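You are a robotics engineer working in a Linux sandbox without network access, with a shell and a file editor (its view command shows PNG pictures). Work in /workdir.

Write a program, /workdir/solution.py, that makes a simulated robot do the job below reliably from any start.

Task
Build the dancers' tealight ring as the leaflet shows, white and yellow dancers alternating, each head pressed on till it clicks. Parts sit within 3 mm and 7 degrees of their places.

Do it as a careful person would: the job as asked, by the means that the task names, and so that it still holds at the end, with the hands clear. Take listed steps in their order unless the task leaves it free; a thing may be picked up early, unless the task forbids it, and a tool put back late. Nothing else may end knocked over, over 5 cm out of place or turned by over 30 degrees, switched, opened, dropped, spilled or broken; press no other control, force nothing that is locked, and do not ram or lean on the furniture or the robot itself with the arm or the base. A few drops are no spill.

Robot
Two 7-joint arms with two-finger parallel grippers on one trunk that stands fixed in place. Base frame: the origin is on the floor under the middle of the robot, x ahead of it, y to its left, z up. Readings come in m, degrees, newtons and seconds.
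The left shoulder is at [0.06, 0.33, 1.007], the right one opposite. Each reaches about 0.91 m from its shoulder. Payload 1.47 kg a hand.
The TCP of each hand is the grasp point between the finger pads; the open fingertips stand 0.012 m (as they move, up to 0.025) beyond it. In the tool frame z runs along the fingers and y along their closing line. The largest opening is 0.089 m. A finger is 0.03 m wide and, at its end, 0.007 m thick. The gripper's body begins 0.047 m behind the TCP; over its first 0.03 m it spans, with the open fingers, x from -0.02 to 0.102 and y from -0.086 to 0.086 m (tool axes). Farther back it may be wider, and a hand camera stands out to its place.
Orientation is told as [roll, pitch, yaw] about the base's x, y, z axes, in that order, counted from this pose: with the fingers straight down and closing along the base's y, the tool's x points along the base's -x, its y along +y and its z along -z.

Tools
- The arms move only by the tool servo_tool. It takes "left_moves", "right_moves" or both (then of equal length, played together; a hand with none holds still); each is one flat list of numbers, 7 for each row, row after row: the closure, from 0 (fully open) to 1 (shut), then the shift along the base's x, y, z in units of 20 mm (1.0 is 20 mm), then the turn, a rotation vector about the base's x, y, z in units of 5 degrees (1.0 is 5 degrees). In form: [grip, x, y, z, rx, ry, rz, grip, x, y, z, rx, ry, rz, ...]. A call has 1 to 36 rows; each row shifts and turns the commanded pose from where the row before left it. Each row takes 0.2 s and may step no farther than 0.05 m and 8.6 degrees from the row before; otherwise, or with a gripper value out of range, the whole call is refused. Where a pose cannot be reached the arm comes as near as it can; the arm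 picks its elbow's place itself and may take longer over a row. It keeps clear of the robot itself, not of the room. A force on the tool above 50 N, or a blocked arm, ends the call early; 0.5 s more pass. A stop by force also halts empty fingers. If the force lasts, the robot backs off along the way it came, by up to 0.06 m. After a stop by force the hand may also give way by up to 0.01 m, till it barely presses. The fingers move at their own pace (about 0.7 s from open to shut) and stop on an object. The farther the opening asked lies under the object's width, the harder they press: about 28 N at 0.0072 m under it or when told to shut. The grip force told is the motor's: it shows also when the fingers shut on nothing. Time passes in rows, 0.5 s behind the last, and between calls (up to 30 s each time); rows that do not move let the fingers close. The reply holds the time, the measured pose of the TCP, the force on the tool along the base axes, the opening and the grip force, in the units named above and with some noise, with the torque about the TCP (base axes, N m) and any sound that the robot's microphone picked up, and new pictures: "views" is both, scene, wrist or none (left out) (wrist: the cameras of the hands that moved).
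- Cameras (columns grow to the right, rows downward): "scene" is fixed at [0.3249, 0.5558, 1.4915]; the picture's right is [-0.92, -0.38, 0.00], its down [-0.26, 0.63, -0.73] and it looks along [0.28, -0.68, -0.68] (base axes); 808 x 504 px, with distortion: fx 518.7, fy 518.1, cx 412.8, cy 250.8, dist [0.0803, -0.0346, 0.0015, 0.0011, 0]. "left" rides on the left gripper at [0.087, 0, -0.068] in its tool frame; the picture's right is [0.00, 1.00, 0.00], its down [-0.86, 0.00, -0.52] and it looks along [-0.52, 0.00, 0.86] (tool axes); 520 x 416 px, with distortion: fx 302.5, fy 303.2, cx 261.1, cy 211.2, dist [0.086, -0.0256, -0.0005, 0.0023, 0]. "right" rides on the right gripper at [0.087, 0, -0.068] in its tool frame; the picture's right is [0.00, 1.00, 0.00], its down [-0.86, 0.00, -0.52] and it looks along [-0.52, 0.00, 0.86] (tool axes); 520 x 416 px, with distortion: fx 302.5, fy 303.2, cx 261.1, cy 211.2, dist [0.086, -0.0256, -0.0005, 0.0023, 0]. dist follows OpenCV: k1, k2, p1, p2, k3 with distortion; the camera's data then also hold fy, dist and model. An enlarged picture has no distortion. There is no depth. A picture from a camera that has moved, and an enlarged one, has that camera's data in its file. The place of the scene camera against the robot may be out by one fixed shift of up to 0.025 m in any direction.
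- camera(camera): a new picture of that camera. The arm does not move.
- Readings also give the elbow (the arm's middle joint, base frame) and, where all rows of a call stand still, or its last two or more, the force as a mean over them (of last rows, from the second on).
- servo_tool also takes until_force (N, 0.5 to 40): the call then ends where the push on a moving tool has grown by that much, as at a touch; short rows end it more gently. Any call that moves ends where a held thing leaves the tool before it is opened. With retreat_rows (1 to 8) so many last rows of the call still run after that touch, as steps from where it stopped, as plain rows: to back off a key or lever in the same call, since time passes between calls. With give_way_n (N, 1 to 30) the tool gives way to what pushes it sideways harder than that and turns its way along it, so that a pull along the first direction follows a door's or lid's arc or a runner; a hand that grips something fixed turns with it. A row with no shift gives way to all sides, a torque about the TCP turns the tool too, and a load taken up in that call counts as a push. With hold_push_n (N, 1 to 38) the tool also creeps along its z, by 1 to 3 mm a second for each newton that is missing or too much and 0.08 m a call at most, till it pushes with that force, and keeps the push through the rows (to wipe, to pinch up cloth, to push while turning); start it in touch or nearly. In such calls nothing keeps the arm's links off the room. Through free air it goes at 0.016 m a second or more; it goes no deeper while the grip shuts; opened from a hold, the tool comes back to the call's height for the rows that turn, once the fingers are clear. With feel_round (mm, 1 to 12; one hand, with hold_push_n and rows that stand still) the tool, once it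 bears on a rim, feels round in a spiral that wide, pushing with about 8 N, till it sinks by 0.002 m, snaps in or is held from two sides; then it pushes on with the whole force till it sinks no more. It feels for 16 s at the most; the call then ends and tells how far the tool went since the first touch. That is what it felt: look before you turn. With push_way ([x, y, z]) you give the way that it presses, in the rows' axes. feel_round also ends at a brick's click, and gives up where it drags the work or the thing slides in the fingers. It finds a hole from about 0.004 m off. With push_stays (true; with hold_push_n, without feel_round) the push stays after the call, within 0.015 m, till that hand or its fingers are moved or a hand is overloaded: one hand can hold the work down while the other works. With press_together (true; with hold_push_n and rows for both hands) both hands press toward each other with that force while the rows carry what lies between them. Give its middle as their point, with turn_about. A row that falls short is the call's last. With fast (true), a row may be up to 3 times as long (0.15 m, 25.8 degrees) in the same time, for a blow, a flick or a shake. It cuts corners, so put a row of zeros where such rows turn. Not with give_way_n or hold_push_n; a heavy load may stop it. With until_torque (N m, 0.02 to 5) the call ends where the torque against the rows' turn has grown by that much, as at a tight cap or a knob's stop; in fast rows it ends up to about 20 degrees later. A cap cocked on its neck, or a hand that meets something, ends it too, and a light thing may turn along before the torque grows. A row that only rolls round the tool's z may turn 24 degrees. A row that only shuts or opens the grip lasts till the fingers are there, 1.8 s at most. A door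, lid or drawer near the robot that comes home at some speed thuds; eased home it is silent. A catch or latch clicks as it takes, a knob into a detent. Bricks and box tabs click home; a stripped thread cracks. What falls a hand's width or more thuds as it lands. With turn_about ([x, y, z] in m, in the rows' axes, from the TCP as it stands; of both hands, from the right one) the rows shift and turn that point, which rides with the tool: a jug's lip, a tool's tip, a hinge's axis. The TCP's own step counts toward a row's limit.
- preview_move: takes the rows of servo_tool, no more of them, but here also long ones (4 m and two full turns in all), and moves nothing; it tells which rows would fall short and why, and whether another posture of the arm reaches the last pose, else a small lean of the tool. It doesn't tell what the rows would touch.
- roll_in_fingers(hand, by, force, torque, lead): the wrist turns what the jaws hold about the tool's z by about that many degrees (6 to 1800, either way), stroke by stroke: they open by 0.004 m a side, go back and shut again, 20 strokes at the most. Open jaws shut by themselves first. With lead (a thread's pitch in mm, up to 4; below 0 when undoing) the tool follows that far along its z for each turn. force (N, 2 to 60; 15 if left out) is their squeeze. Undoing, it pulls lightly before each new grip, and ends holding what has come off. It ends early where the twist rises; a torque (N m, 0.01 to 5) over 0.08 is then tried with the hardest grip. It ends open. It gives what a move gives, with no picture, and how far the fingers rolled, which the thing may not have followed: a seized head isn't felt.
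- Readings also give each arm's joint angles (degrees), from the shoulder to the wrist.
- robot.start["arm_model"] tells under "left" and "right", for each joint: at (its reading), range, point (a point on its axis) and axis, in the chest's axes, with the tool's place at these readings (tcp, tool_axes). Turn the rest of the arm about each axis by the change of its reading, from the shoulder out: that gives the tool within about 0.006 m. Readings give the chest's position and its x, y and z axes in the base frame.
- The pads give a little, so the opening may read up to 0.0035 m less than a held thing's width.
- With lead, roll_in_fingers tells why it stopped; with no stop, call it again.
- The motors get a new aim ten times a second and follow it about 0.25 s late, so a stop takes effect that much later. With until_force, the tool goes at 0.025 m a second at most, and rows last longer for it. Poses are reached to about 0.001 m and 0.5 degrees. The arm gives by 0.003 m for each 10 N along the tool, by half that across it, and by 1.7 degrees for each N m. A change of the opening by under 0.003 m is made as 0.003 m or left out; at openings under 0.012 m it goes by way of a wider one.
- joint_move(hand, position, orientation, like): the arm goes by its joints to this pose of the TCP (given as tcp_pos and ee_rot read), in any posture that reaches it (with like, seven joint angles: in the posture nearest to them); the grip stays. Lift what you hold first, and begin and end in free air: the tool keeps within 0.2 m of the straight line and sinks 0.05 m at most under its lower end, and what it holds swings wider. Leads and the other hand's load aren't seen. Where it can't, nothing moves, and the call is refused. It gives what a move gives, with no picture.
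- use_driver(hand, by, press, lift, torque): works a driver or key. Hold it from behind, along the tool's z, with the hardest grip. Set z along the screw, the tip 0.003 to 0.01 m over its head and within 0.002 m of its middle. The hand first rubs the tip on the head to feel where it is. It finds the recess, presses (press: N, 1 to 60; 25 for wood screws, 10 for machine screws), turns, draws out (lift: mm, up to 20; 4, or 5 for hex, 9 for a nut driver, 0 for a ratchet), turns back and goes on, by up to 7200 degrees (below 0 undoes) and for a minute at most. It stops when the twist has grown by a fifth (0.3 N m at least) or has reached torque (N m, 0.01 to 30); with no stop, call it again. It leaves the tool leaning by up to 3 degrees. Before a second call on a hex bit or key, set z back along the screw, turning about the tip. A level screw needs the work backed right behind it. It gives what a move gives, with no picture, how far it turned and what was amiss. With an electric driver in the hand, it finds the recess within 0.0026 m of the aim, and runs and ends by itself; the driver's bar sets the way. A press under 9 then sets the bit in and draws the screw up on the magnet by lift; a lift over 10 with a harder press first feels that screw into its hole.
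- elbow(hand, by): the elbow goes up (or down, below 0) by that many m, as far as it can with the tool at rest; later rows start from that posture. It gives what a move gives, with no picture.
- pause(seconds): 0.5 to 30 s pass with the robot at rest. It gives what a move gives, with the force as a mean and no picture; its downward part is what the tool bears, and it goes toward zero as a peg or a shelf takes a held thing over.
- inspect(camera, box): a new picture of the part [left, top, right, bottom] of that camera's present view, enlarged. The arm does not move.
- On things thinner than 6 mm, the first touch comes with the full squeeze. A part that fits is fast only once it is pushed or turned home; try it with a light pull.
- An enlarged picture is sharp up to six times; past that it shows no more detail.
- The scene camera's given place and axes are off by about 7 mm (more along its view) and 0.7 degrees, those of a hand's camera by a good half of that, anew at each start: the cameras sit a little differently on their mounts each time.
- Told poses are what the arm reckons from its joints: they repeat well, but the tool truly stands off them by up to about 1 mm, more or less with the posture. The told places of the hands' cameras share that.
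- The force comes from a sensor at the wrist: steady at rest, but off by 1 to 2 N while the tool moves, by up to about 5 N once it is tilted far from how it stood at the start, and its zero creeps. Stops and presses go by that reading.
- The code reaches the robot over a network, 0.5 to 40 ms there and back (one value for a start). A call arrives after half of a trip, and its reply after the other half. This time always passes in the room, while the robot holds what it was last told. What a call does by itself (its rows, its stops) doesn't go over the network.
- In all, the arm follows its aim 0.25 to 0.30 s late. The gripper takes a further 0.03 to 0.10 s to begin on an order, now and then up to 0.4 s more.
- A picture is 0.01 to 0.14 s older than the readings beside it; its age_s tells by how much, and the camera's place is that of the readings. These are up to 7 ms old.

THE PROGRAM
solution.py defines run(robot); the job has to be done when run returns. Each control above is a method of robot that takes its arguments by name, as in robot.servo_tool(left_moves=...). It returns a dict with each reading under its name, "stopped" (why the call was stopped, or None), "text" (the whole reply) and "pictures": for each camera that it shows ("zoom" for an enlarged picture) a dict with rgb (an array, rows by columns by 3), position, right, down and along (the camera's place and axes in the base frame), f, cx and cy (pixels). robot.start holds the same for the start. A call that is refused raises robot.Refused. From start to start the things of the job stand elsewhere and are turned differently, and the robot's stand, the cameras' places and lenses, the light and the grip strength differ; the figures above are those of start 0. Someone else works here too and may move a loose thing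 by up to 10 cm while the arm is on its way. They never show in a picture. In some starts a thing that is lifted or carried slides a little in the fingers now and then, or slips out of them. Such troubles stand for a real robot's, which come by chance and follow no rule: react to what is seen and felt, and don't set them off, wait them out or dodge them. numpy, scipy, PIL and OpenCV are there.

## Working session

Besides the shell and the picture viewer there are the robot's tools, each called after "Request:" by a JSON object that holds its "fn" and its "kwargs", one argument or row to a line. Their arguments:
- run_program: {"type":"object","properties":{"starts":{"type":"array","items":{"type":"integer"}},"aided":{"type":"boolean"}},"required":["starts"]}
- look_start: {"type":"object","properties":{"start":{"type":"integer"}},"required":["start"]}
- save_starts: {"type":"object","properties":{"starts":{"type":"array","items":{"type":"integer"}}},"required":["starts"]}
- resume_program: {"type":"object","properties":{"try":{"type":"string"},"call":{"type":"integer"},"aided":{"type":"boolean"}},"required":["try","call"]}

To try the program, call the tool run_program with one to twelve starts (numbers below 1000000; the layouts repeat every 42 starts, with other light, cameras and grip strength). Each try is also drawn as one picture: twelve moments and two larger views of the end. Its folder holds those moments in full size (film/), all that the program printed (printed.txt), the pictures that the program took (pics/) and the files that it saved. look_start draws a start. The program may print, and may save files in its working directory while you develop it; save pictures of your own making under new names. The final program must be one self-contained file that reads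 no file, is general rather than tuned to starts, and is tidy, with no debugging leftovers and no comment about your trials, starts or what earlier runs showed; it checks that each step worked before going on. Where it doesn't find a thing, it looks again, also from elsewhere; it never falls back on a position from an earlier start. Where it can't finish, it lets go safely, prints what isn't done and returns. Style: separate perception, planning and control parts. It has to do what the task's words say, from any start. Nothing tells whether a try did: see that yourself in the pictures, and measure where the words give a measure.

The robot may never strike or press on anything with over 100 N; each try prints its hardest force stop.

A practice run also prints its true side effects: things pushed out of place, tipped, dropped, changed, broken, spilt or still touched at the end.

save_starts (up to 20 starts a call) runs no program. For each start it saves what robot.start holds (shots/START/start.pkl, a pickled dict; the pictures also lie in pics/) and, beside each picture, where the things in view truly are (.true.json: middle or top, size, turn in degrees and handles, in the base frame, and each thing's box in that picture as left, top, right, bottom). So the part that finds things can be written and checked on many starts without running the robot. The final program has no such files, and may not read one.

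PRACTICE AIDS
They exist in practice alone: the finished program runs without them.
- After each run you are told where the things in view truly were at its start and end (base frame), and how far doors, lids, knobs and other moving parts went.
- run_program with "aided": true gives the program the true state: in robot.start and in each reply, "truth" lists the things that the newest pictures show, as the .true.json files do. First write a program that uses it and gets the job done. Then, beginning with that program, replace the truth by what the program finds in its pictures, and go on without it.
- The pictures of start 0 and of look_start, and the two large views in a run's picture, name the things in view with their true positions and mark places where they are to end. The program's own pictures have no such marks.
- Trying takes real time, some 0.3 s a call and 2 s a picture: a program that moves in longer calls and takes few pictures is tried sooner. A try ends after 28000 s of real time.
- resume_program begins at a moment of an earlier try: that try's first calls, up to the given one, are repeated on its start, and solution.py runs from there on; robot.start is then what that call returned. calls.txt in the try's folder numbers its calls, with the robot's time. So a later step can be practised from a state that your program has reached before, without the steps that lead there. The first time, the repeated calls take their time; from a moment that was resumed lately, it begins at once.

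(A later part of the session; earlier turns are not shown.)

```bash
cd /workdir; cat src/g_control.py src/h_job.py
```

```text
# ======================================================================================
# Control: one arm's moves, its grip and its camera.
# ======================================================================================

class Arm:
    ROW_SHIFT, ROW_TURN = 0.02, 5.0
    HOMES = {"left": (0.27, 0.50, 1.13), "right": (0.48, -0.325, 1.13)}

    def __init__(self, robot, hand):
        self.robot, self.hand = robot, hand
        self.kinematics = Kinematics(robot.start, hand)
        home = Pose(self.HOMES[hand], level_tool(0, 0))
        self.home = Stand(home, self.kinematics.solve(home))
        self.eye = Eye()
        self.closure = 0.0
        self.held = None
        self.clicks = 0
        self.note(robot.start)
        self.lens = self.view(robot.start["pictures"][hand])

    def note(self, reply):
        rot = Rotation.from_euler("xyz", reply[f"{self.hand}_ee_rot"], degrees=True).as_matrix()
        self.pose = Pose(reply[f"{self.hand}_tcp_pos"], rot @ FINGERS_DOWN)
        self.angles = np.array(reply[f"{self.hand}_joint angles"], float)
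        self.opening = float(np.clip(reply[f"{self.hand}_gripper_width"], 0, WIDEST))
        self.clicks += "snap" in str(reply.get("heard"))
        self.stop = reply.get("stopped") or ""

    def call(self, control, **arguments):
        try:
            reply = getattr(self.robot, control)(**arguments)
        except self.robot.Refused as refusal:
            raise Refusal(f"the robot refused a move: {refusal}") from refusal
        self.note(reply)
        if self.held and ("left the tool" in self.stop or self.opening < self.held.width - 5 * MM):
            shape, self.held = self.held.part.shape, None
            raise Trouble(f"the {shape.name} slipped out of the fingers", shape)
        if "its limit" in self.stop or "blocked" in self.stop:
            raise Trouble(f"the {self.hand} hand met something")
        return reply

    def rows(self, count, shift=np.zeros(3), twist=np.zeros(3), rest=0, **options):
        row = [self.closure, *(shift / count / self.ROW_SHIFT), *(twist / count / self.ROW_TURN)]
        moves = [float(number) for number in row] * count + [self.closure, 0, 0, 0, 0, 0, 0] * rest
        self.call("servo_tool", views="none", **{f"{self.hand}_moves": moves}, **options)

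    def line(self, goal, touch=None, pace=0.025):
        """Moves straight to a pose; tells whether a touch of that many newtons came first."""
        shift, twist = goal.pos - self.pose.pos, turn_between(self.pose.rot, goal.rot)
        count = int(min(35, max(np.linalg.norm(shift) / pace, np.linalg.norm(twist) / 6) + 1))
        self.rows(count, shift, twist, rest=1, **({"until_force": touch} if touch else {}))
        return bool(self.stop)

    def misses(self, goal):
        return (float(np.linalg.norm(goal.pos - self.pose.pos)),
                float(np.linalg.norm(turn_between(self.pose.rot, goal.rot))))

    def move(self, goal, guarded=False, within=2.5 * MM):
        """Moves straight to a pose through what should be free air."""
        for _ in range(3):
            touched = self.line(goal, touch=8 if guarded else None)
            shift, twist = self.misses(goal)
            if shift < (3 * MM if touched else within) and twist < 1:
                return
            if touched:
                raise Trouble(f"the {self.hand} hand met something")
        if shift > 4 * MM or twist > 2:
            raise Trouble(f"the {self.hand} arm fell short")

    def swing(self, stand, halvings=3):
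        """Goes to a stand by the joints; if the robot finds no way, by halves or by straight pieces."""
        angles = Rotation.from_matrix(stand.pose.rot @ FINGERS_DOWN).as_euler("xyz", degrees=True)
        try:
            for _ in range(2):
                self.call("joint_move", hand=self.hand, position=stand.pose.pos.tolist(),
                          orientation=angles.tolist(), like=stand.angles.tolist())
                if "left the tool" not in self.stop:
                    break
        except Refusal:
            if not halvings:
                return self.move(stand.pose, within=6 * MM)
            halfway = (self.angles + stand.angles) / 2
            for stop in (Stand(self.kinematics.chain(halfway)[0], halfway), stand):
                self.swing(stop, halvings - 1)
        if self.misses(stand.pose)[0] > 0.01:
            raise Trouble(f"the {self.hand} arm fell short")

    def press(self, force, seconds, **options):
        """Bears down with a force, following whatever gives way."""
        self.rows(int(round(seconds / 0.2)), hold_push_n=force, push_way=[0, 0, -1], **options)

    def press_till_click(self):
        """Bears down ever harder and then eases off; tells whether a click was heard.

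        The arm gives sideways under the push, which is made up for on the way.
        """
        spot, offset, clicks = self.pose.pos, np.zeros(3), self.clicks
        for force in (4, 10, 15, 19, 23, 27):
            drift = at_height(spot - self.pose.pos, 0)
            self.press(force, 1.0, shift=drift)
            offset = offset + drift
            if self.clicks > clicks:
                break
        self.press(1, 1.2, shift=-offset)
        self.line(self.pose.shifted(UP * 0.015), pace=5 * MM)
        return self.clicks > clicks

    def wipe(self, shift, space):
        """Bears lightly on a thing and goes sideways, slowly enough to follow it down a step.

        It ends early where the fingertips have come down on what else the space holds.
        """
        pieces = int(np.linalg.norm(shift) / 0.012) + 1
        self.press(5, 1.6)
        for _ in range(pieces):
            self.press(5, 1.6, shift=shift / pieces)
            if space.room(self.pose.shifted(-UP * MM), 0.0) < 0:
                break
        self.line(self.pose.shifted(UP * 0.015), pace=5 * MM)

    def lower_and_open(self):
        """Lets go of a part once it bears on whatever is below it."""
        if self.held:
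            drop = self.load().cloud[:, 2].min() - TABLE
            self.line(self.pose.shifted(-UP * drop), touch=3)
        self.open_to(self.opening + 0.012)

    def open_to(self, opening):
        self.held = None
        closure = float(np.clip(1 - opening / WIDEST, 0, 1))
        if abs(closure - self.closure) > 0.01:
            self.closure = closure
            self.rows(2)

    def shut(self):
        self.closure = 1.0
        self.rows(2)

    def view(self, picture):
        return View(picture, self.eye, self.pose, self.opening)

    def look(self, point=None, size=None):
        """A picture; given a point and a size, one enlarged to show about that much round it."""
        if point is not None:
            lens = self.lens.from_hand(self.pose)
            whole = np.array(lens.free.shape[::-1])
            half = whole / 2 * max(size * lens.scale(point) / whole[1], 1 / 5)
            if half[0] < 0.4 * whole[0]:
                centre = np.clip(lens.project(point), half, whole - half)
                box = np.rint([centre - half, centre + half]).astype(int).ravel().tolist()
                return self.view(self.robot.inspect(camera=self.hand, box=box)["pictures"]["zoom"])
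        return self.view(self.robot.camera(camera=self.hand)["pictures"][self.hand])

    def load(self):
        """The held part in the base frame."""
        return Thing(self.held.part.shape, self.pose @ self.held.part.pose)

    def grip(self):
        return Grip(self.held.part.pose.inverse(), self.held.width, 0)


Held = collections.namedtuple("Held", "part width")


# ======================================================================================
# The job: the leaflet's steps, each checked before the next.
# ======================================================================================

class Job:
    SETBACKS, FAILURES_IN_A_ROW, PRESSES = 36, 16, 3
    SHOTS = {"left": [(0.44, 0.33), (0.70, 0.33)],
             "right": [(0.44, -0.325), (0.70, -0.325), (0.70, 0.0), (0.46, 0.0)]}

    def __init__(self, robot):
        self.arms = [Arm(robot, hand) for hand in ("left", "right")]
        self.scene = self.planner = None
        self.surveys = self.setbacks = self.failures = 0
        self.acquainted = self.unsure = self.has_room = False
        self.lost = None
        self.unpressed, self.clicked, self.doubted = [], set(), set()

    def count_failures(self, count):
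        self.failures = count
        if self.planner:
            self.planner.restlessness = 25 * max(0, count - 1)

    # Getting about

    def rise(self, arm):
        """Draws a hand straight up out of the things on the table."""
        airway = self.planner.present_airway(arm)
        lift = airway.lift(arm.pose)
        if lift > 6 * MM:
            hover = airway.hover(arm.pose)
            arm.move(hover.pose if hover else arm.pose.shifted(UP * lift), within=6 * MM)

    def fly(self, arm, stand):
        self.rise(arm)
        shift, twist = arm.misses(stand.pose)
        if shift > 3 * MM or twist > 2:
            for stop in self.planner.present_airway(arm).route(stand):
                arm.swing(stop)

    def travel(self, arm, stand):
        """Takes one arm to a stand, with the other out of its way."""
        for other in self.arms:
            if other is not arm:
                self.fly(other, other.home)
        self.fly(arm, stand)

    # Looking

    def survey(self):
        """Pictures of the whole table from high above; each time from slightly elsewhere.

        The fingers are shut meanwhile: open, they would hide one spot from two views at once.
        """
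        offset = (X_AXIS + UP) * 0.02 * (self.surveys % 3) + UP * 1.2
        self.surveys += 1
        rot, views = level_tool(0, 31), []
        for arm in self.arms:
            arm.shut()
            for x, y in self.SHOTS[arm.hand]:
                tool = Pose(offset + (x, y, 0) - rot @ CAMERA.pos, rot)
                angles = arm.kinematics.solve(tool)
                if angles is not None:
                    arm.swing(Stand(tool, angles))
                    views.append(arm.look())
            arm.swing(arm.home)
            arm.open_to(WIDEST)
        return views

    def get_to_know(self):
        """Maps the table, finds the disc, sets both cameras right on it and lists the parts."""
        for arm in self.arms:
            if self.planner:
                self.fly(arm, arm.home)
            else:
                arm.swing(arm.home)
        views = self.survey()
        for arm in self.arms:
            learn_table_tint([view for view in views if view.eye is arm.eye])
        self.scene = Scene(views)
        self.scene.find_disc(views)
        self.planner = Planner(self.scene, self.arms)
        for arm in reversed(self.arms):
            stands = self.planner.all_round(arm, self.scene.disc.middle)
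            self.scene.disc = calibrate(self.looks(arm, stands), self.scene.disc)
        self.scene.table = Table(views)
        self.take_stock(views)
        self.scene.table.add_rails(self.scene.loose)

    def looks(self, arm, stands, *enlarged):
        views = []
        for stand in stands:
            self.travel(arm, stand)
            views.append(arm.look(*enlarged))
        if not views:
            raise Trouble(f"the {arm.hand} camera has nowhere to look from")
        return views

    def take_stock(self, views, ring_views=()):
        """Lists the loose parts; what is not found standing is sought toppled as well.

        Fallen dancers, and fallen parts next to another thing, get a closer look at once.
        """
        scene, table = self.scene, self.scene.table
        scene.loose, parts, aslant = [], [], []
        if scene.needed(WHITE) + scene.needed(YELLOW):
            arm, sides = self.planner.arms_for(table.rack)[0], (150, 180, 210, 120, 240)
            stands = self.planner.lookouts(arm, Thing(WHITE, Pose(table.rack)), sides, 0.34, 35)
            aslant = self.looks(arm, list(stands.values())[:3])
        for shape in (WHITE, YELLOW):
            parts += scene.sought(shape, aslant, table.rack - 0.2, table.rack + 0.2)
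        for shape in (HOLDER, TEALIGHT, TUBE, HEAD):
            found = scene.sought(shape, views, table.low, table.high)
            if shape is self.lost or len(found) < scene.needed(shape):
                found += scene.sought(shape, views, table.low, table.high, toppled=True)
                found += scene.sought_at_ring(shape, ring_views) if ring_views else []
            parts += found
        doubtful = [part for part in scene.list_loose(parts) if part.shape is self.lost][:3]
        for shape in (WHITE, YELLOW):
            doubtful += scene.sought_fallen(shape, [*views, *ring_views, *aslant], spare=shape is self.lost)
        for part in doubtful:
            if not scene.is_listed(part):
                self.examine(part)

    def check_ring(self):
        """Looks the ring over from two sides, notes which parts sit in it and gives the pictures.

        The holder and the tealight lie too deep to be knocked out, or to be seen well later on.
        """
        scene = self.scene
        above = Thing(TUBE, scene.disc.pose.shifted(UP * 0.06))
        arm, stands = self.planner.two_lookouts(above, distances=(0.26, 0.32))
        views = self.looks(arm, stands, scene.disc.middle + UP * 0.04, 0.22)
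        scene.follow_disc(views)
        empty = scene.empty_seats()
        for seat in reversed(SEATS):
            if seat not in empty and seat.shape not in (HOLDER, TEALIGHT) and not scene.holds(seat, views):
                self.strike_off(seat)
        for seat in empty:
            if seat.base in (None, *scene.filled) and scene.holds(seat, views, SURE):
                self.tick_off(seat)
        return views

    def tick_off(self, seat):
        self.scene.filled.append(seat)
        if seat in PEGS and seat not in self.clicked:
            self.unpressed += [seat] * self.PRESSES

    def strike_off(self, seat):
        self.scene.filled.remove(seat)
        self.unpressed = [other for other in self.unpressed if other is not seat]
        self.doubted.add(seat)

    def examine(self, part):
        """Looks at a loose part from two sides; gives it as it really lies, or None."""
        arm, stands = self.planner.two_lookouts(part)
        views = self.looks(arm, stands, part.middle, part.shape.height + 0.045)
        seen = self.scene.studied(part, views)
        if seen.score < SURE or self.scene.is_listed(seen, part):
            seen = None
        elif seen.shape is HEAD:
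            for arm, stand in self.planner.end_lookouts(seen) if abs(seen.lean - 90) < 60 else ():
                views += self.looks(arm, [stand], seen.middle, 0.06)
            seen = with_hole_known(seen, views)
        self.scene.replace(part, seen)
        return seen

    def choose(self, shape):
        """A loose part of this kind, examined: one that is in the ring's way, else the likeliest."""
        def merit(part):
            return part.score + 0.1 * (part.lean < 20) + crowds(part, [self.scene.disc.middle])

        while True:
            parts = [part for part in self.scene.loose if part.shape is shape]
            if not parts:
                raise Trouble(f"no loose {shape.name} is in sight", shape)
            part = self.examine(max(parts, key=merit))
            if part:
                return part

    def check_grip(self, arm, view):
        """Finds how the held part lies in the fingers."""
        part = in_hand(arm.load(), view)
        arm.held = arm.held._replace(part=Thing(part.shape, arm.pose.inverse() @ part.pose, part.score))

    # Handling

    def pick(self, part, transfer):
        arm, grip, approach = transfer.arm, transfer.grip, transfer.pick
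        shape, pose = part.shape, part.pose
        turned = pose.inverse() @ approach.part
        back = way_out(approach.tool)
        back = back * depth_in_hand(shape, grip, back @ approach.part.rot)
        self.rise(arm)
        arm.open_to(transfer.opening)
        self.travel(arm, approach.hover)
        for near in (False, True):
            if near:
                arm.move((pose @ turned @ grip.tool).shifted(back + UP * 8 * MM))
            view = arm.look(pose.to_world(shape.middle), shape.height + shape.width + 0.02)
            pose = self.scene.confirmed(part, pose, view)
        pose = pose @ turned
        arm.move((pose @ grip.tool).shifted(back), within=1.5 * MM)
        arm.move(pose @ grip.tool, guarded=True, within=1.5 * MM)
        arm.shut()
        if abs(arm.opening + MM - grip.width) > 3 * MM:
            arm.open_to(transfer.opening)
            raise Trouble(f"the fingers did not close on the {shape.name}")
        arm.held = Held(Thing(shape, squared(arm.pose.inverse() @ pose, shape)), arm.opening)
        self.scene.replace(part)
        if shape is not DISC:
            arm.line(arm.pose.shifted(UP * 0.015), pace=4 * MM)
            self.rise(arm)
            self.check_grip(arm, arm.look(arm.load().middle, shape.height + shape.width))

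    def let_go(self, arm, opening):
        arm.open_to(opening)
        arm.move(arm.pose.shifted(UP * 0.02), within=6 * MM)

    def set_down(self, arm, approach):
        """Stands the held part on the table."""
        self.travel(arm, approach.hover)
        shape = arm.held.part.shape
        self.check_grip(arm, arm.look(arm.load().middle, shape.height + shape.width))
        tool = approach.part @ arm.held.part.pose.inverse()
        arm.move(tool.shifted(UP * 6 * MM))
        arm.line(tool, touch=3)
        part = Thing(shape, approach.part, 1.0)
        arm.open_to(arm.opening + 5 * MM)
        self.let_go(arm, arm.opening + 6 * MM)
        self.scene.loose.append(part)
        return part

    def put_aside(self, part, kept_clear, seat=None):
        """Moves a part to a free spot, upright or at least on its side; tells whether it could."""
        transfer = self.planner.aside(part, kept_clear, seat)
        if transfer:
            self.pick(part, transfer)
            self.set_down(transfer.arm, transfer.put)
        return bool(transfer)

    def drag(self, part):
        """Draws a fallen dancer into the open; tells whether there was a way."""
        space = self.planner.space(part)
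        plan = self.planner.dragging(part, space)
        if plan:
            arm, approach, end = plan
            self.travel(arm, approach.hover)
            arm.shut()
            arm.move(approach.tool.shifted(UP * 6 * MM), guarded=True)
            arm.wipe(at_height(end.middle - part.middle, 0), space)
            short = at_height(arm.pose.pos - approach.tool.pos + part.middle - end.middle, 0)
            end = Thing(end.shape, end.pose.shifted(short))
            self.scene.replace(part, end)
            if not self.examine(end):
                raise Trouble(f"the {part.shape.name} did not follow the fingertips", part.shape)
        return bool(plan)

    def unblock(self, part):
        """Frees a part, or takes away a thing that hems it in, if need be out of the ring again."""
        scene, flat = self.scene, abs(part.pose.rot[2, 1]) > 0.7
        if flat and self.failures < self.FAILURES_IN_A_ROW / 2 and self.drag(part):
            return
        kept_clear = [scene.disc.middle, part.middle]
        for other, seat in self.planner.hindrances(part):
            if seat is None:
                other = self.examine(other)
                if not other or self.put_aside(other, kept_clear):
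                    return
            elif self.planner.can_take(other, self.planner.space(seat)):
                self.strike_off(seat)
                self.has_room, self.setbacks = False, self.setbacks + 1
                if self.put_aside(other, kept_clear):
                    return
                self.tick_off(seat)
        if not self.drag(part):
            raise Trouble(f"no hand can take the {part.shape.name}")

    def make_room(self):
        """Clears the space round the disc and brings the disc within reach of the hands."""
        scene, start = self.scene, self.scene.disc.pose.pos
        place = start if scene.filled else self.planner.disc_place()
        moving, way = apart(start, place) > MM, np.linspace(start, place, 5)
        due = [] if moving else [seat.shape for seat in scene.empty_seats()[:1]]
        for part in [part for part in scene.loose if part.shape not in due and crowds(part, way)]:
            part = self.examine(part)
            if part and not self.put_aside(part, way) and (scene.filled or crowds(part, way, margin=0)):
                return self.unblock(part)
        if moving:
            self.move_disc(place)
        self.has_room = True

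    def move_disc(self, place):
        disc = self.scene.disc
        transfer = self.planner.shifting(place)
        arm = transfer.arm
        self.pick(disc, transfer)
        lift = UP * 12 * MM
        shift = at_height(place - disc.pose.pos, 0)
        arm.line(arm.pose.shifted(lift), pace=4 * MM)
        arm.move(arm.pose.shifted(shift))
        arm.press(3, 1.6)
        self.scene.disc = Thing(DISC, disc.pose.shifted(shift))
        arm.open_to(transfer.opening)
        self.rise(arm)
        self.scene.follow_disc([arm.look()])

    def insert(self, arm, seat, approach):
        """Takes the held part to its seat, looking at both on the way down, and lets it in."""
        scene, shape = self.scene, seat.shape
        self.travel(arm, approach.hover)
        turned = Pose(rot=scene.at_seat(seat).pose.rot.T @ approach.part.rot)
        for height in (0.016, 2.5 * MM):
            view = arm.look()
            self.check_grip(arm, view)
            goal = scene.aim(seat, view, arm.load()) @ turned
            arm.move(goal.shifted(UP * (seat.depth + height)) @ arm.held.part.pose.inverse(),
                     guarded=height < 0.01, within=MM if height < 0.01 else 2.5 * MM)

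        def missing():
            return arm.load().pose.pos[2] - goal.pos[2]

        clicks = arm.clicks
        arm.press(3 if shape is HEAD else 5, (2.0 if shape is HEAD else 1.2) + 50 * seat.depth)
        if missing() > seat.depth - 3 * MM:
            arm.press(6, 0.4, feel_round=4)
        if shape is not TEALIGHT and 2.5 * MM < missing() < seat.depth - 3 * MM:
            arm.press(10, 1.0)
        if missing() > (3 * MM if shape is HEAD else seat.depth - 3 * MM):
            raise Trouble(f"the {shape.name} does not go in")
        self.let_go(arm, arm.opening + 2 * Planner.RELEASE + MM)
        self.clicked.discard(seat)
        self.tick_off(seat)
        if arm.clicks > clicks:
            self.note_click(seat)
        scene.loose = [part for part in scene.loose if scene.needed(part.shape)]
        self.rise(arm)
        self.check_seat(seat, [arm.look(scene.at_seat(seat).middle, shape.height + shape.width + 0.02)])

    def check_seat(self, seat, views):
        if not self.scene.holds(seat, views):
            self.strike_off(seat)
            raise Trouble(f"the {seat.shape.name} does not sit in its place", seat.shape)
        self.count_failures(0)

    def click(self, seat):
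        """Presses a head on with the shut fingertips."""
        arm, approach = self.planner.pressing(seat)
        self.travel(arm, approach.hover)
        arm.shut()
        before = self.scene.at_seat(seat).middle
        self.scene.follow_disc([arm.look()])
        arm.move(approach.tool.shifted(self.scene.at_seat(seat).middle - before), guarded=True, within=MM)
        self.unpressed.remove(seat)
        if arm.press_till_click():
            self.note_click(seat)

    def note_click(self, seat):
        self.clicked.add(seat)
        self.unpressed = [other for other in self.unpressed if other is not seat]

    def fill(self, seat):
        """One of the leaflet's steps; a part that cannot go straight to its seat is set right first.

        So is one that would need a slanting hand, which hides the seat from its camera.
        """
        part = self.choose(seat.shape)
        transfer = self.planner.transfer(part, self.planner.onto_seat(seat))
        awkward = not transfer or (self.failures < 10 and angle_between(transfer.put.tool.axis, -UP) > 26)
        if not (awkward and self.put_aside(part, [self.scene.disc.middle], seat)):
            if transfer:
                self.pick(part, transfer)
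                return self.insert(transfer.arm, seat, transfer.put)
            self.unblock(part)
        self.count_failures(self.failures + 1)

    def carry_on(self, arm):
        """Goes on with a part that is still in the hand after a setback."""
        part, planner, seat = arm.load(), self.planner, self.scene.empty_seats()[0]
        put = (seat.shape is part.shape and self.failures % 2 and self.has_room
               and planner.placing(arm, part.shape, arm.grip(), planner.onto_seat(seat), planner.space()))
        if put:
            self.insert(arm, seat, put)
        else:
            self.unload(arm)

    def unload(self, arm):
        """Sets the held part down on a free spot."""
        part, planner = arm.load(), self.planner
        for targets in planner.onto_free_spots(part, [self.scene.disc.middle]):
            put = planner.placing(arm, part.shape, arm.grip(), targets, planner.space())
            if put:
                return self.set_down(arm, put)
        raise Trouble(f"there is no place to put the {part.shape.name}")

    def look_again(self):
        """After a setback: hands out of the way, then a new look at whatever may have changed."""
        scene, before = self.scene, self.scene.disc
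        for arm in self.arms:
            self.rise(arm)
        arm = next((arm for arm in self.arms if arm.held), None)
        if arm:
            stands = self.planner.all_round(arm, before.middle, distances=(0.38, 0.34))
            scene.find_disc(self.looks(arm, stands[2:3] or stands[:1]))
        else:
            for arm in self.arms:
                self.fly(arm, arm.home)
            views = self.survey()
            scene.find_disc(views)
            self.take_stock(views, self.check_ring())
            scene.loose += [Thing(seat.shape, scene.at_seat(seat).pose, 1.0)
                            for seat in scene.empty_seats() if seat in self.doubted]
            self.doubted.clear()
        self.has_room = self.has_room and bool(arm) and apart(before.middle, scene.disc.middle) < 0.02

    def step(self):
        """Does the next thing that is needed; tells whether there was any."""
        holding = next((arm for arm in self.arms if arm.held), None)
        if not self.acquainted:
            self.get_to_know()
            self.acquainted, self.unsure = True, False
        elif self.unsure:
            self.look_again()
            self.unsure = False
        elif holding:
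            self.carry_on(holding)
        elif not self.has_room:
            self.make_room()
        elif self.unpressed:
            self.click(self.unpressed[0])
        elif self.scene.empty_seats():
            self.fill(self.scene.empty_seats()[0])
        else:
            self.check_ring()
            if self.scene.empty_seats():
                raise Trouble("a part has left its place")
            return False
        return True

    def withdraw(self, arm):
        """Puts down whatever a hand still holds and takes the hand clear of the table."""
        if arm.held:
            try:
                self.unload(arm)
            except Trouble:
                arm.lower_and_open()
        if self.planner:
            self.fly(arm, arm.home)

    def report(self, checked):
        empty = self.scene.empty_seats() if self.scene else SEATS
        for name, count in collections.Counter(seat.shape.name for seat in empty).items():
            print(f"Not done: {count} x {name} still to be fitted.")
        silent = [seat for seat in PEGS if seat not in empty and seat not in self.clicked]
        if silent:
            print(f"Not done: {len(silent)} x head not heard to click.")
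        if not empty and not silent:
            print("The ring is built." if checked else "Not done: the last check of the ring.")

    def work(self):
        done = False
        while not done and self.setbacks < self.SETBACKS and self.failures < self.FAILURES_IN_A_ROW:
            try:
                done = not self.step()
            except Trouble as trouble:
                print(f"Setback: {trouble}.")
                self.setbacks += 1
                self.count_failures(self.failures + 1)
                self.unsure = True
                self.lost = trouble.shape or self.lost
        for arm in sorted(self.arms, key=lambda arm: arm.held is not None):
            try:
                self.withdraw(arm)
            except Trouble as trouble:
                print(f"Not done: the {arm.hand} hand is not back at rest, as {trouble}.")
        self.report(done)


def run(robot):
    Job(robot).work()
```

```bash
cd /workdir; cat src/f_plan.py
```

```text
# ======================================================================================
# Planning: postures, free space, viewpoints, grips and places to put things.
# ======================================================================================

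Stand = collections.namedtuple("Stand", "pose angles")
Grip = collections.namedtuple("Grip", "tool width cost")
Approach = collections.namedtuple("Approach", "part tool hover cost")
Transfer = collections.namedtuple("Transfer", "arm grip opening pick put cost")


class Kinematics:
    """One arm's joints. Postures keep the elbow up, where it stays away from the wall."""

    FREE = [0, 1, 3, 4, 5, 6]
    SPARE_REACH, SPARE_ANGLE = 8 * MM, 8
    HOUSING = 0.058

    def __init__(self, start, hand):
        model = start["arm_model"][hand]
        chest = Pose(start["chest position"], np.array(start["chest axes"]).T)
        self.rest, self.limits = np.array(model["at"]), np.array(model["range"])
        self.points = chest.to_world(model["point"])
        self.axes = unit(np.array(model["axis"]) @ chest.rot.T)
        self.tool = chest @ Pose(model["tcp"], np.array(model["tool_axes"]).T)
        self.shoulder, elbow, wrist = self.points[[1, 3, 5]]
        self.span = np.linalg.norm(elbow - self.shoulder) + np.linalg.norm(wrist - elbow)
        offset = self.tool.to_local(wrist)
        self.wrist_back, self.wrist_aside = -offset[2], np.hypot(*offset[:2])

    def chain(self, angles):
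        """The tool's pose and each joint's point and axis."""
        rot, pos = np.eye(3), np.zeros(3)
        points, axes = np.empty((2, 7, 3))
        for k, change in enumerate(np.radians(angles - self.rest)):
            points[k], axes[k] = rot @ self.points[k] + pos, rot @ self.axes[k]
            rot = rot @ spin(self.axes[k] * change)
            pos = points[k] - rot @ self.points[k]
        return Pose(pos, rot) @ self.tool, points, axes

    def links(self, angles):
        """The middles of balls that cover the arm; the elbow's housing stands out sideways."""
        _, points, axes = self.chain(angles)
        housing, points = points[3] - self.HOUSING * axes[3], points[[1, 3, 5, 6]]
        return np.vstack([housing, points[1:], dotted(points[:-1], points[1:], 0.06)[0]])

    def reach_left(self, pose):
        shoulder = pose.to_local(self.shoulder)
        return self.span - np.hypot(np.hypot(*shoulder[:2]) - self.wrist_aside,
                                    shoulder[2] + self.wrist_back)

    def solve(self, pose):
        """The joint angles for a pose, or None."""
        if self.reach_left(pose) < self.SPARE_REACH:
            return None
        sense = np.sign(self.axes[0, 2])
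        outward = bearing(pose.pos - self.wrist_back * pose.axis - self.shoulder)
        roll = wrap(outward - bearing(swing_onto(pose.axis, -UP) @ pose.rot[:, 0]))
        lean = np.degrees(np.arctan2(pose.axis @ heading(outward), -pose.axis[2]))
        angles = np.array([sense * outward, 10, 0, 100, 0, 70 - lean, sense * roll])
        for _ in range(30):
            tool, points, axes = self.chain(angles)
            miss = np.append(pose.pos - tool.pos, 0.3 * np.radians(turn_between(tool.rot, pose.rot)))
            if np.abs(miss).max() < 1e-4:
                angles[6] = wrap(angles[6])
                inside = np.abs(angles - self.limits.mean(axis=1)) < np.ptp(self.limits, axis=1) / 2 \
                    - self.SPARE_ANGLE
                return angles if inside.all() and abs(angles[4]) < 100 else None
            slopes = np.vstack([np.cross(axes, tool.pos - points).T, 0.3 * axes.T])[:, self.FREE]
            step = np.linalg.solve(slopes.T @ slopes + 1e-5 * np.eye(6), slopes.T @ miss)
            angles[self.FREE] += np.degrees(step * min(1, 0.4 / np.abs(step).max()))
        return None


class Space:
    """A map of how high things stand, widened by several margins."""

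    MARGINS = np.array([2, 4, 8, 12, 18]) * MM
    AMPLE = 2
    LINK_SIDE, LINK_BELOW = 0.085, 0.065

    def __init__(self, table, things, least_height=0.0):
        heights = np.maximum(table.ground, np.float32(least_height))
        for thing in things:
            cloud = thing.cloud
            np.maximum.at(heights, map_cells(cloud), cloud[:, 2].astype(np.float32))

        def widened(margin):
            return cv2.dilate(heights, np.ones((2 * round(margin / CELL) + 1,) * 2, np.uint8))

        self.heights = np.array([widened(margin) for margin in self.MARGINS])
        self.for_links = widened(self.LINK_SIDE)

    def room(self, tool, opening):
        """How well a hand clears everything: from AMPLE down to 0, or -1 if it touches."""
        points, bulky = hand_points(round(opening, 3))
        points = tool.to_world(points)
        rows, columns = map_cells(points)
        for level in range(self.AMPLE, -1, -1):
            if (points[:, 2] > self.heights[level + 2 * bulky, rows, columns] + 1.2 * MM).all():
                return level
        return -1

    def clears(self, points):
        return bool((points[:, 2] > self.heights[self.AMPLE][map_cells(points)]).all())

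    def clears_links(self, links):
        return bool((links[:, 2] - self.LINK_BELOW > self.for_links[map_cells(links)]).all())


class Airway:
    """Where an arm may swing about freely: above all loose things, off leaflet, wall and robot."""

    SIGHT = turn(Y_AXIS, 9) @ CAMERA.axis

    def __init__(self, arm, space, other_links, opening, load=None):
        self.kinematics, self.space, self.other_links = arm.kinematics, space, other_links
        self.now, self.home, self.opening = arm.angles, arm.home.angles, opening
        self.load = np.empty((0, 3)) if load is None else load.cloud[::7]

    def allows(self, tool, angles, level=Space.AMPLE):
        links = self.kinematics.links(angles)
        gaps = np.linalg.norm(np.vstack([links, tool.pos])[:, None] - self.other_links, axis=2)
        return (self.space.room(tool, self.opening) >= level and self.space.clears_links(links)
                and self.space.clears(tool.to_world(self.load)) and gaps.min() > 0.19)

    def stand(self, tool):
        """The tool's pose with its posture, if the arm may be there."""
        angles = self.kinematics.solve(tool)
        return Stand(tool, angles) if angles is not None and self.allows(tool, angles) else None

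    def is_open(self, start, end):
        count = int(np.abs(end - start)[:6].max() / 2.5 + abs(end - start)[6] / 12) + 3
        return all(self.allows(self.kinematics.chain(angles)[0], angles, level=1)
                   for angles in np.linspace(start, end, count)[1:-1])

    def route(self, goal):
        """Stands that lead to the goal; the arm draws up toward its rest as far as need be."""
        folding = np.array([0, 1, 1, 1, 1, 1, 0])
        for share in (0, 0.12, 0.3, 0.6, 1):
            first, last = (angles + share * folding * (self.home - angles)
                           for angles in (self.now, goal.angles))
            for stops in ([(first + last) / 2], [first, last]) if share else ([],):
                way = [self.now, *stops, goal.angles]
                if all(self.is_open(a, b) for a, b in zip(way, way[1:])):
                    return [stand for a, b in zip(way, way[1:]) for stand in self.stages(a, b)]
        raise Trouble("there is no free way for the arm")

    def stages(self, start, end):
        """The stands along a way; close together for a slanting hand, so that the robot keeps to it."""
        slant = max(angle_between(self.kinematics.chain(angles)[0].axis, -UP) for angles in (start, end))
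        count = int(np.abs(end - start).max() / 70) + 1 if slant > 20 else 1
        return [Stand(self.kinematics.chain(stop)[0], stop) for stop in np.linspace(start, end, count + 1)[1:]]

    def lift(self, tool):
        """How far the hand must rise for itself and its load to be well above all loose things."""
        points = np.vstack([hand_points(round(self.opening, 3))[0], self.load])
        return CLUTTER + 14 * MM - tool.to_world(points)[:, 2].min()

    def hover(self, tool):
        """A stand above a working pose, drawn in a little if the arm is too short."""
        above = tool.shifted(UP * max(self.lift(tool), 0.01))
        inward = unit(at_height(self.kinematics.shoulder - tool.pos, 0))
        stands = (self.stand(above.shifted(inward * pull * MM)) for pull in (0, 10, 20, 30))
        return next((stand for stand in stands if stand), None)

    def aimed(self, point, rots, distance):
        """The first stand, of the hand turned in these ways, that has a point in clear view."""
        stands = (self.stand(Pose(point - rot @ (CAMERA.pos + self.SIGHT * distance), rot))
                  for rot in rots)
        return next((stand for stand in stands if stand), None)

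    def viewpoint(self, point, way, distance):
        """A stand from which the camera sees a point from the given direction."""
        rot = swing_onto(FINGERS_DOWN @ self.SIGHT, -way) @ FINGERS_DOWN
        rots = sorted((turn(way, roll) @ rot for roll in range(0, 360, 20)), key=lambda rot: rot[2, 2])
        return self.aimed(point, [rot for rot in rots if rot[2, 2] < -0.45], distance)

    def effort(self, stand, after=None):
        change = stand.angles - (after.angles if after else self.now)
        return float(np.abs(change * (1, 1, 1, 1, 1, 0.7, 0.3)).max())


def level_tool(side, pitch):
    """The hand pointing down with its camera to one side, then pitched to raise the camera."""
    return turn(UP, side - 180) @ turn(Y_AXIS, pitch) @ FINGERS_DOWN


def edge_grips():
    """Ways to hold a dancer by its edges; if it lies, with the fingers' foremost corners."""
    elbow, elbow_height = Dancer.ELBOWS
    result = []
    for pitch in (0, 15, -15):
        rot = level_tool(90, pitch)
        on_pads = UP * (fingertips(2 * elbow) - 1.5 * MM)
        result.append(Grip(Pose(UP * (elbow_height - 6 * MM) - rot @ on_pads, rot), 2 * elbow, 30))
    for (rank, (half, height)), short, pitch, sense in itertools.product(
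            enumerate((Dancer.ELBOWS, Dancer.FOOT)), (1.6, 3.2), (30, 40, 50, 60, 75, 90, 110, 130), (1, -1)):
        rot = level_tool(90, sense * pitch)
        points, bulky = hand_points(round(2 * half, 3))
        points, toward = points[~bulky] @ rot.T, np.sign(rot[1, 2])
        depths = toward * points[:, 1]
        corner = points[depths > depths.max() - 4 * MM, 2].mean()
        pos = UP * (height - corner) + Y_AXIS * toward * (Dancer.THICKNESS / 2 - short * MM - depths.max())
        result.append(Grip(Pose(pos, rot), 2 * half, 15 + 30 * rank + 10 * short + 0.3 * abs(pitch - 60)))
    return result


def end_grips(shape):
    """Ways to hold a lying round part by its ends, or a head aslant, which serve only to move it."""
    width, result = shape.height + MM, []
    sides = (45, 90, 135, 225, 270, 315) if shape is HEAD else (90, 270)
    for side, (pitch, aside) in itertools.product(sides, ((0, 0), (30, 4), (45, 6))):
        rot = turn(Y_AXIS, 90) @ level_tool(side, pitch)
        on_pads = np.array([-aside * MM, 0, fingertips(width) + shape.width / 2 - 13.5 * MM])
        result.append(Grip(Pose(shape.middle - rot @ on_pads, rot), width, 60 + side % 90 + aside))
    return result


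@functools.lru_cache(maxsize=None)
def grips(shape):
    """Ways to hold a part across its axis or by its faces, the surest first.

    Each names a point on the axis, how far behind the fingertips it lies on the pads and its
    cost, then how far off their middle, and the hand's pitch. The disc is held between rim and recess.
    """
    if shape is DISC:
        width = 61 * MM
        return [Grip(Pose((0, 49 * MM, 10.5 * MM + fingertips(width)), FINGERS_DOWN), width, 0)]
    width = Dancer.THICKNESS if isinstance(shape, Dancer) else shape.width
    spots, asides, pitches = {
        HEAD: ([(9.5, 6.5, 0), (9.5, 4, 10), (7, 4, 20), (12, 4, 30)], (0, 5, 8), (0, 15, 30, 45, 55, 60, 65)),
        HOLDER: ([(18, 6, 0), (12, 6, 10)], (0, 6), (0, 15, 30, 45, 55, 65, 90)),
        TEALIGHT: ([(20, 5, 0), (14, 6, 10)], (0, 6), (0, 15, 30, 45, 55, 65, 90)),
        TUBE: ([(60, 14, 0), (45, 14, 10), (55, 6, 40)], (0,), (0, 15, 30, 45, 55, 65, 90)),
    }.get(shape, ([(66, 9, 0), (71, 5, 40)], (0,), (0, 12, 24, 45, 60, 80, 100, 120)))
    asides, pitches = ({sign * size for size in sizes for sign in (1, -1)} for sizes in (asides, pitches))
    result = edge_grips() if isinstance(shape, Dancer) else []
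    for (height, depth, cost), aside, pitch in itertools.product(spots, asides, pitches):
        rot = level_tool(180, pitch)
        on_pads = np.array([aside * MM, 0, fingertips(width) - depth * MM])
        result.append(Grip(Pose(UP * height * MM - rot @ on_pads, rot), width,
                           cost + 2 * abs(aside) + 0.1 * abs(pitch)))
    if isinstance(shape, Round):
        result += [grip._replace(tool=grip.tool.turned(turn(X_AXIS, 180), shape.middle)) for grip in result]
        result += end_grips(shape) if shape.tip is None else []
    return sorted(result, key=lambda grip: grip.cost)


def touches():
    """Ways to bear on a point with the shut fingertips; a slanting hand may catch in a gap, so it comes last."""
    result = []
    for pitch in (0, 15, -15, 30, -30, 45):
        rot = level_tool(180, pitch)
        points = hand_points(0.0)[0] @ rot.T
        lowest = points[points[:, 2] < points[:, 2].min() + 0.1 * MM].mean(axis=0)
        result.append(Grip(Pose(-lowest, rot), 0.0, 0))
    return result


def depth_in_hand(shape, grip, back):
    """How far the hand must draw back, in a direction of the part's frame, to be clear of it."""
    hand = grip.tool.to_world(hand_points(round(grip.width, 3))[0])
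    return (shape.cloud @ back).max() - (hand @ back).min() + 2 * MM


def alike_poses(shape, pose):
    """The poses in which a part looks and fits the same."""
    if isinstance(shape, Dancer):
        return [pose, pose @ Pose(rot=turn(UP, 180))]
    level = np.cross(pose.axis, UP)
    start = bearing(level @ pose.rot) + 90 if np.linalg.norm(level) > 0.05 else 0
    return [pose @ Pose(rot=turn(UP, start + yaw)) for yaw in range(0, 360, 15)]


def is_handy(tool):
    """Whether a hand points down, by 22 degrees at least, with neither finger far above the other."""
    return tool.rot[2, 2] < -0.375 and abs(tool.rot[2, 1]) < 0.72


def best_approach(airway, space, parts, grip, gap):
    """The easiest way to have the hand, with this grip, at one of the part's rated poses."""
    kinematics, rated = airway.kinematics, []
    for part, extra in parts:
        tool = part @ grip.tool
        if not is_handy(tool) or kinematics.reach_left(tool) < kinematics.SPARE_REACH:
            continue
        tilt, reach = angle_between(tool.axis, -UP), kinematics.reach_left(tool)
        room, cant = space.room(tool, grip.width + 2 * gap), abs(tool.rot[2, 1])
        for distance in (0.012, 0.025, 0.04) if cant > 0.1 and room >= 0 else ():
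            room = min(room, space.room(tool.shifted(way_out(tool) * distance), grip.width + 2 * gap))
< truncated lines 293-367 >
...r space.clears(thing.middle + way * np.arange(0.02, distance, 4 * MM)[:, None]):
                stands[side] = airway.viewpoint(thing.middle, way, distance)
        return {side: stand for side, stand in stands.items() if stand}

    def two_lookouts(self, thing, distances=(0.23, 0.30)):
        """An arm and two stands that show a thing from sides about square to each other."""
        sides = np.arange(0, 360, 30)
        if isinstance(thing.shape, Dancer) and thing.lean < 45:
            sides = bearing(thing.pose.rot[:, 0]) + np.arange(45, 360, 90)
        best, (near, far) = None, distances
        for distance, slant, clear in ((near, 38, True), (far, 38, True), (far, 20, True), (far, 20, False)):
            for arm in self.arms_for(thing.middle) if clear or not best else ():
                airway = self.present_airway(arm)
                stands = self.lookouts(arm, thing, sides, distance, slant, clear)
                for a, b in itertools.permutations(stands, 2):
                    skew = abs(abs(wrap(a - b)) - 90)
                    effort = airway.effort(stands[a]) + airway.effort(stands[b], after=stands[a])
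                    cost = 10 * skew + effort + 300 * (38 - slant) / 18 + 4 * self.whim()
                    if best is None or cost < best[0]:
                        best = cost, arm, [stands[a], stands[b]]
                if best and best[0] < 300:
                    return best[1:]
        if best is None:
            raise Trouble(f"the {thing.shape.name} cannot be seen from near")
        return best[1:]

    def end_lookouts(self, head):
        """An arm and a stand for each end of a lying head that can be seen squarely."""
        result = []
        for outward in (head.pose.axis, -head.pose.axis):
            sides = bearing(outward) + np.array([0, 20, -20])
            choices = ((arm, stand) for slant in (55, 42) for arm in self.arms_for(head.middle)
                       for stand in self.lookouts(arm, head, sides, 0.23, slant).values())
            result += itertools.islice(choices, 1)
        return result

    def onto_seat(self, seat):
        """Rated poses at a seat; the tealight is let go a little before it is home.

        A dancer must be held by its faces, as it swings between the fingers when held by its edges.
        """
        poses = alike_poses(seat.shape, self.scene.at_seat(seat).pose)
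        lifts = (6, 9, 12) if seat.shape is TEALIGHT else (0,)
        targets = [(pose.shifted(UP * lift * MM), 4 * lift + self.whim())
                   for pose in poses for lift in lifts]
        return lambda grip: [] if seat in SLOTS and grip.width > 2 * Dancer.THICKNESS else targets

    def onto_table(self, shape, rots, spots):
        """Rated poses on free spots, raised as far as the fingers need to clear the table."""
        def targets(grip):
            result = []
            for rot in rots:
                if not is_handy(Pose(rot=rot) @ grip.tool):
                    continue
                pose = shape.resting(rot)
                lowest = (pose @ grip.tool).to_world(hand_points(round(grip.width, 3))[0])[:, 2].min()
                lift = max(0, 1.5 * MM - lowest)
                if lift < 8 * MM:
                    result += [(pose.shifted(spot + UP * lift), 8 * lift / MM + 3 * rank + self.whim())
                               for rank, spot in enumerate(spots)]
            return result
        return targets

    def onto_free_spots(self, part, kept_clear, seat=None):
        """Sets of targets on the table, the most useful first.

        These are upright ones from which a seat can be served, any upright ones, and lying
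        ones from which the part can be stood up.
        """
        shape, space, spots = part.shape, self.space(part), self.free_spots(part, kept_clear)
        rots = [turn(UP, yaw) for yaw in range(0, 360, 30)]
        if seat:
            yield self.onto_table(shape, rots, [spot for spot in spots if self.transfer(
                Thing(shape, Pose(spot)), self.onto_seat(seat), space)])
        upright = self.onto_table(shape, rots, spots)
        yield upright
        ways = sorted(range(-150, 181, 30), key=lambda way: abs(way) + self.whim())
        for way, spot, lying in itertools.product(ways, spots, shape.lying()):
            rot = turn(UP, way + 180) @ lying
            if self.transfer(Thing(shape, shape.resting(rot).shifted(spot)), upright, space):
                yield self.onto_table(shape, [rot, rot @ turn(UP, 180)], [spot])

    def taking(self, arm, shape, grip, starts, space, gap):
        if grip.width + 2 * gap > WIDEST:
            return None
        airway = self.airway(arm, grip.width + 2 * gap, Thing(shape, grip.tool.inverse()))
        return best_approach(airway, space, starts, grip, gap)

    def placing(self, arm, shape, grip, targets, space):
        return self.taking(arm, shape, grip, targets(grip), space, self.RELEASE)

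    def transfer(self, part, targets, space=None):
        """The easiest way for either arm to carry a part to one of the targets, or None."""
        space, best = space or self.space(part), None
        starts = [(pose, self.whim()) for pose in alike_poses(part.shape, part.pose)]
        fitting = [grip for grip in grips(part.shape)
                   if all(any(is_handy(pose @ grip.tool) for pose, _ in poses)
                          for poses in (starts, targets(grip)))]
        for gap in self.GAPS:
            for grip, arm in itertools.product(fitting, self.arms_for(part.middle)):
                bound = best.cost - grip.cost if best else np.inf
                if bound <= 0:
                    break
                pick = self.taking(arm, part.shape, grip, starts, space, gap)
                put = pick and pick.cost < bound and self.placing(arm, part.shape, grip, targets, space)
                if put and pick.cost + put.cost < bound:
                    best = Transfer(arm, grip, grip.width + 2 * gap, pick, put,
                                    grip.cost + pick.cost + put.cost)
            if best:
                return best
        return None

    def can_take(self, part, space):
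        starts = [(pose, 0) for pose in alike_poses(part.shape, part.pose)]
        return any(self.taking(arm, part.shape, grip, starts, space, self.GAPS[-1])
                   for grip in grips(part.shape) for arm in self.arms)

    def hindrances(self, part):
        """The movable things round a part, each with its seat if it has one.

        First come those whose going would free the part, loose before seated, then the nearest.
        Nothing is to be taken out of the ring in vain.
        """
        scene, rated = self.scene, []
        seats = [seat for seat in scene.filled if (seat in SLOTS or seat.shape is TUBE)
                 and all(other.base is not seat for other in scene.filled)]
        cleared = self.space(part, *seats, *scene.loose)
        if not (self.can_take(part, cleared) or self.dragging(part, cleared)):
            seats = []
        for other, seat in [*((other, None) for other in scene.loose if other is not part),
                            *((scene.at_seat(seat), seat) for seat in seats)]:
            gap = apart(other.middle, part.middle)
            if gap < 0.13:
                frees = self.can_take(part, self.space(part, seat or other))
                rated.append((gap + 0.05 * bool(seat) - frees, len(rated), other, seat))
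        return [entry[2:] for entry in sorted(rated)]

    def slides(self, part, space):
        """Where a fallen dancer would lie flat after a straight slide; near and open places first."""
        shape, normal, cloud, rated = part.shape, part.pose.rot[:, 1], part.cloud[::4], []
        flat = shape.resting(swing_onto(normal, np.copysign(UP, normal[2])) @ part.pose.rot)

        def snags(shift):
            return np.mean(space.heights[0][map_cells(cloud + shift)] > cloud[:, 2] + 3 * MM)

        for way in range(0, 360, 10):
            for shift in heading(way) * np.arange(0.01, 0.2, 0.01)[:, None]:
                pose = flat.shifted(at_height(part.middle + shift, 0))
                cells = map_cells(pose.to_world(shape.cloud[::4]))
                if snags(shift) > snags(0) + 0.06 or not self.scene.table.inland[cells].min() > 0.02:
                    break
                under = space.heights[:, cells[0], cells[1]]
                floor = under[0].max()
                if np.mean(under[0] > floor - MM) > 0.7 and floor < cloud[:, 2].min() + 3 * MM:
                    cost = np.linalg.norm(shift) + 0.015 * np.sum(under.max(axis=1) > floor + MM)
                    rated.append(Thing(shape, pose.shifted(UP * floor), -cost - MM * self.whim()))
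        return distinct(rated, 30, 0.02)

    def dragging(self, part, space):
        """A way to draw a fallen dancer, under the shut fingertips, to where a hand can take it."""
        if not isinstance(part.shape, Dancer) or part.lean < 45:
            return None
        cloud, poses = part.cloud, []
        for rank, height in enumerate((38 * MM, 66 * MM, 10 * MM)):
            spot = part.pose.to_world(UP * height)
            top = cloud[np.linalg.norm((cloud - spot)[:, :2], axis=1) < 14 * MM, 2].max()
            poses += [(Pose(at_height(spot, top), turn(UP, yaw)), 20 * rank + self.whim())
                      for yaw in range(0, 360, 15)]
        ends = [end for end in self.slides(part, space) if self.can_take(end, space)]
        for grip, end in itertools.product(touches(), ends):
            shift = end.middle - part.middle
            way = np.linspace(0, shift, int(np.linalg.norm(shift) / 0.015) + 2)
            clear = [(pose, cost) for pose, cost in poses
                     if all(space.room(pose.shifted(step) @ grip.tool, 0.0) >= 0 for step in way)]
            for arm in self.arms_for(part.middle):
                airway = self.airway(arm, 0.03)
                start = best_approach(airway, space, clear, grip, 0)
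                if start and best_approach(airway, space, [(start.part.shifted(shift), 0)], grip, 0):
                    return arm, start, end
        return None

    def aside(self, part, kept_clear, seat=None):
        """A way to carry a part to a free spot, or None."""
        space = self.space(part)
        if not self.can_take(part, space):
            return None
        transfers = (self.transfer(part, targets, space)
                     for targets in self.onto_free_spots(part, kept_clear, seat))
        return next((transfer for transfer in transfers if transfer), None)

    def shifting(self, place):
        """A way to carry the disc to a place without turning it."""
        disc, (grip,), gap = self.scene.disc, grips(DISC), 8.5 * MM
        space, choices = self.space(disc), []
        for arm, pose, flip in itertools.product(self.arms, alike_poses(DISC, disc.pose), (0, 180)):
            held = grip._replace(tool=grip.tool @ Pose(rot=turn(UP, flip)))
            airway = self.airway(arm, grip.width + 2 * gap)
            pick = best_approach(airway, space, [(pose, 0)], held, gap)
            put = pick and best_approach(airway, space, [(Pose(place, pose.rot), 0)], held, gap)
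            if put:
                choices.append(Transfer(arm, held, grip.width + 2 * gap, pick, put, pick.cost + put.cost))
        if not choices:
            raise Trouble("no hand can move the disc")
        return min(choices, key=lambda transfer: transfer.cost)

    def pressing(self, seat):
        """An arm and its approach for bearing straight down on a head with the shut fingertips."""
        head, space, choices = self.scene.at_seat(seat), self.space(), []
        grip = Grip(Pose(UP * (HEAD.height + 4 * MM + fingertips(0)), FINGERS_DOWN), 0, 0)
        for arm in self.arms:
            poses = [(pose, 0.1 * np.linalg.norm(turn_between(arm.pose.rot, pose.rot @ FINGERS_DOWN))
                      + 30 * apart(arm.pose.pos, pose.pos) + self.whim())
                     for pose in alike_poses(HEAD, head.pose)]
            approach = best_approach(self.airway(arm, 0.03), space, poses, grip, 0)
            if approach:
                choices.append((approach.cost, len(choices), arm, approach))
        if not choices:
            raise Trouble("no hand reaches a head to press it on")
        return min(choices)[2:]

    def free_spots(self, part, kept_clear):
        """Level places with room for a part: the best few for either arm and for both."""
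        table, radius = self.scene.table, max(part.shape.width, part.shape.height) / 2

        def distances(point):
            return np.linalg.norm((MAP - point)[..., :2], axis=-1)

        window = np.ones((2 * int((radius + 14 * MM) / CELL) + 1,) * 2, np.uint8)
        level = cv2.morphologyEx(table.ground, cv2.MORPH_GRADIENT, window) < MM
        inland, gap = table.inland, depths(self.space(part).heights[0] < MAT + 2 * MM) - radius
        good = level & (table.ground < MAT + MM) & (inland > 0.06) & (gap > 0.02)
        for point in kept_clear:
            good &= distances(point) > elbow_room(part.shape) + 0.03
        cost = 0.2 * distances(part.middle) + 3 * np.maximum(0, 0.07 - gap) + np.maximum(0, 0.12 - inland)
        strains = [2 * np.maximum(0, abs(distances(arm.kinematics.shoulder) - 0.5) - 0.08)
                   for arm in self.arms]
        spots = []
        for strain in (*strains, sum(strains)):
            spots += distinct([Thing(part.shape, Pose(point + UP * z), -price) for point, z, price
                               in zip(*(field[good][::7] for field in (MAP, table.ground, cost + strain)))],
                              2, 0.06)
        return [spot.pose.pos for spot in distinct(spots, 6, 0.03)]

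    def disc_place(self):
        """Where the disc should stand so that the hands reach all its slots."""
        table, disc = self.scene.table, self.scene.disc

        slots = np.array([disc.pose.rot @ slot.pose.pos for slot in SLOTS])

        def spare(points, arm):
            far = np.linalg.norm((points[..., None, :] + slots - arm.shoulder)[..., :2], axis=-1).max(axis=-1)
            return arm.span + arm.wrist_aside - far

        def strain(points):
            left, right = (spare(points, arm.kinematics) for arm in self.arms)
            return 10 * np.maximum(0, 0.04 - left) + 2 * np.maximum(0, 0.02 - right)

        if strain(disc.middle) < 0.1:
            return disc.pose.pos
        points = MAP[depths(table.top & (table.ground < TABLE + MM)) > DISC.width / 2 + 10 * MM][::7]
        points = np.vstack([points + UP * TABLE, disc.pose.pos])
        moved = np.linalg.norm(points - disc.pose.pos, axis=1)
        cost = strain(points) + 0.3 * moved + 0.05 * (moved > MM)
        for part in self.scene.loose:
            gap = np.linalg.norm((points - part.middle)[:, :2], axis=1) - elbow_room(part.shape)
            cost += (gap < 0) * (10 if isinstance(part.shape, Dancer) else 0.04)
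        return points[cost.argmin()]
```

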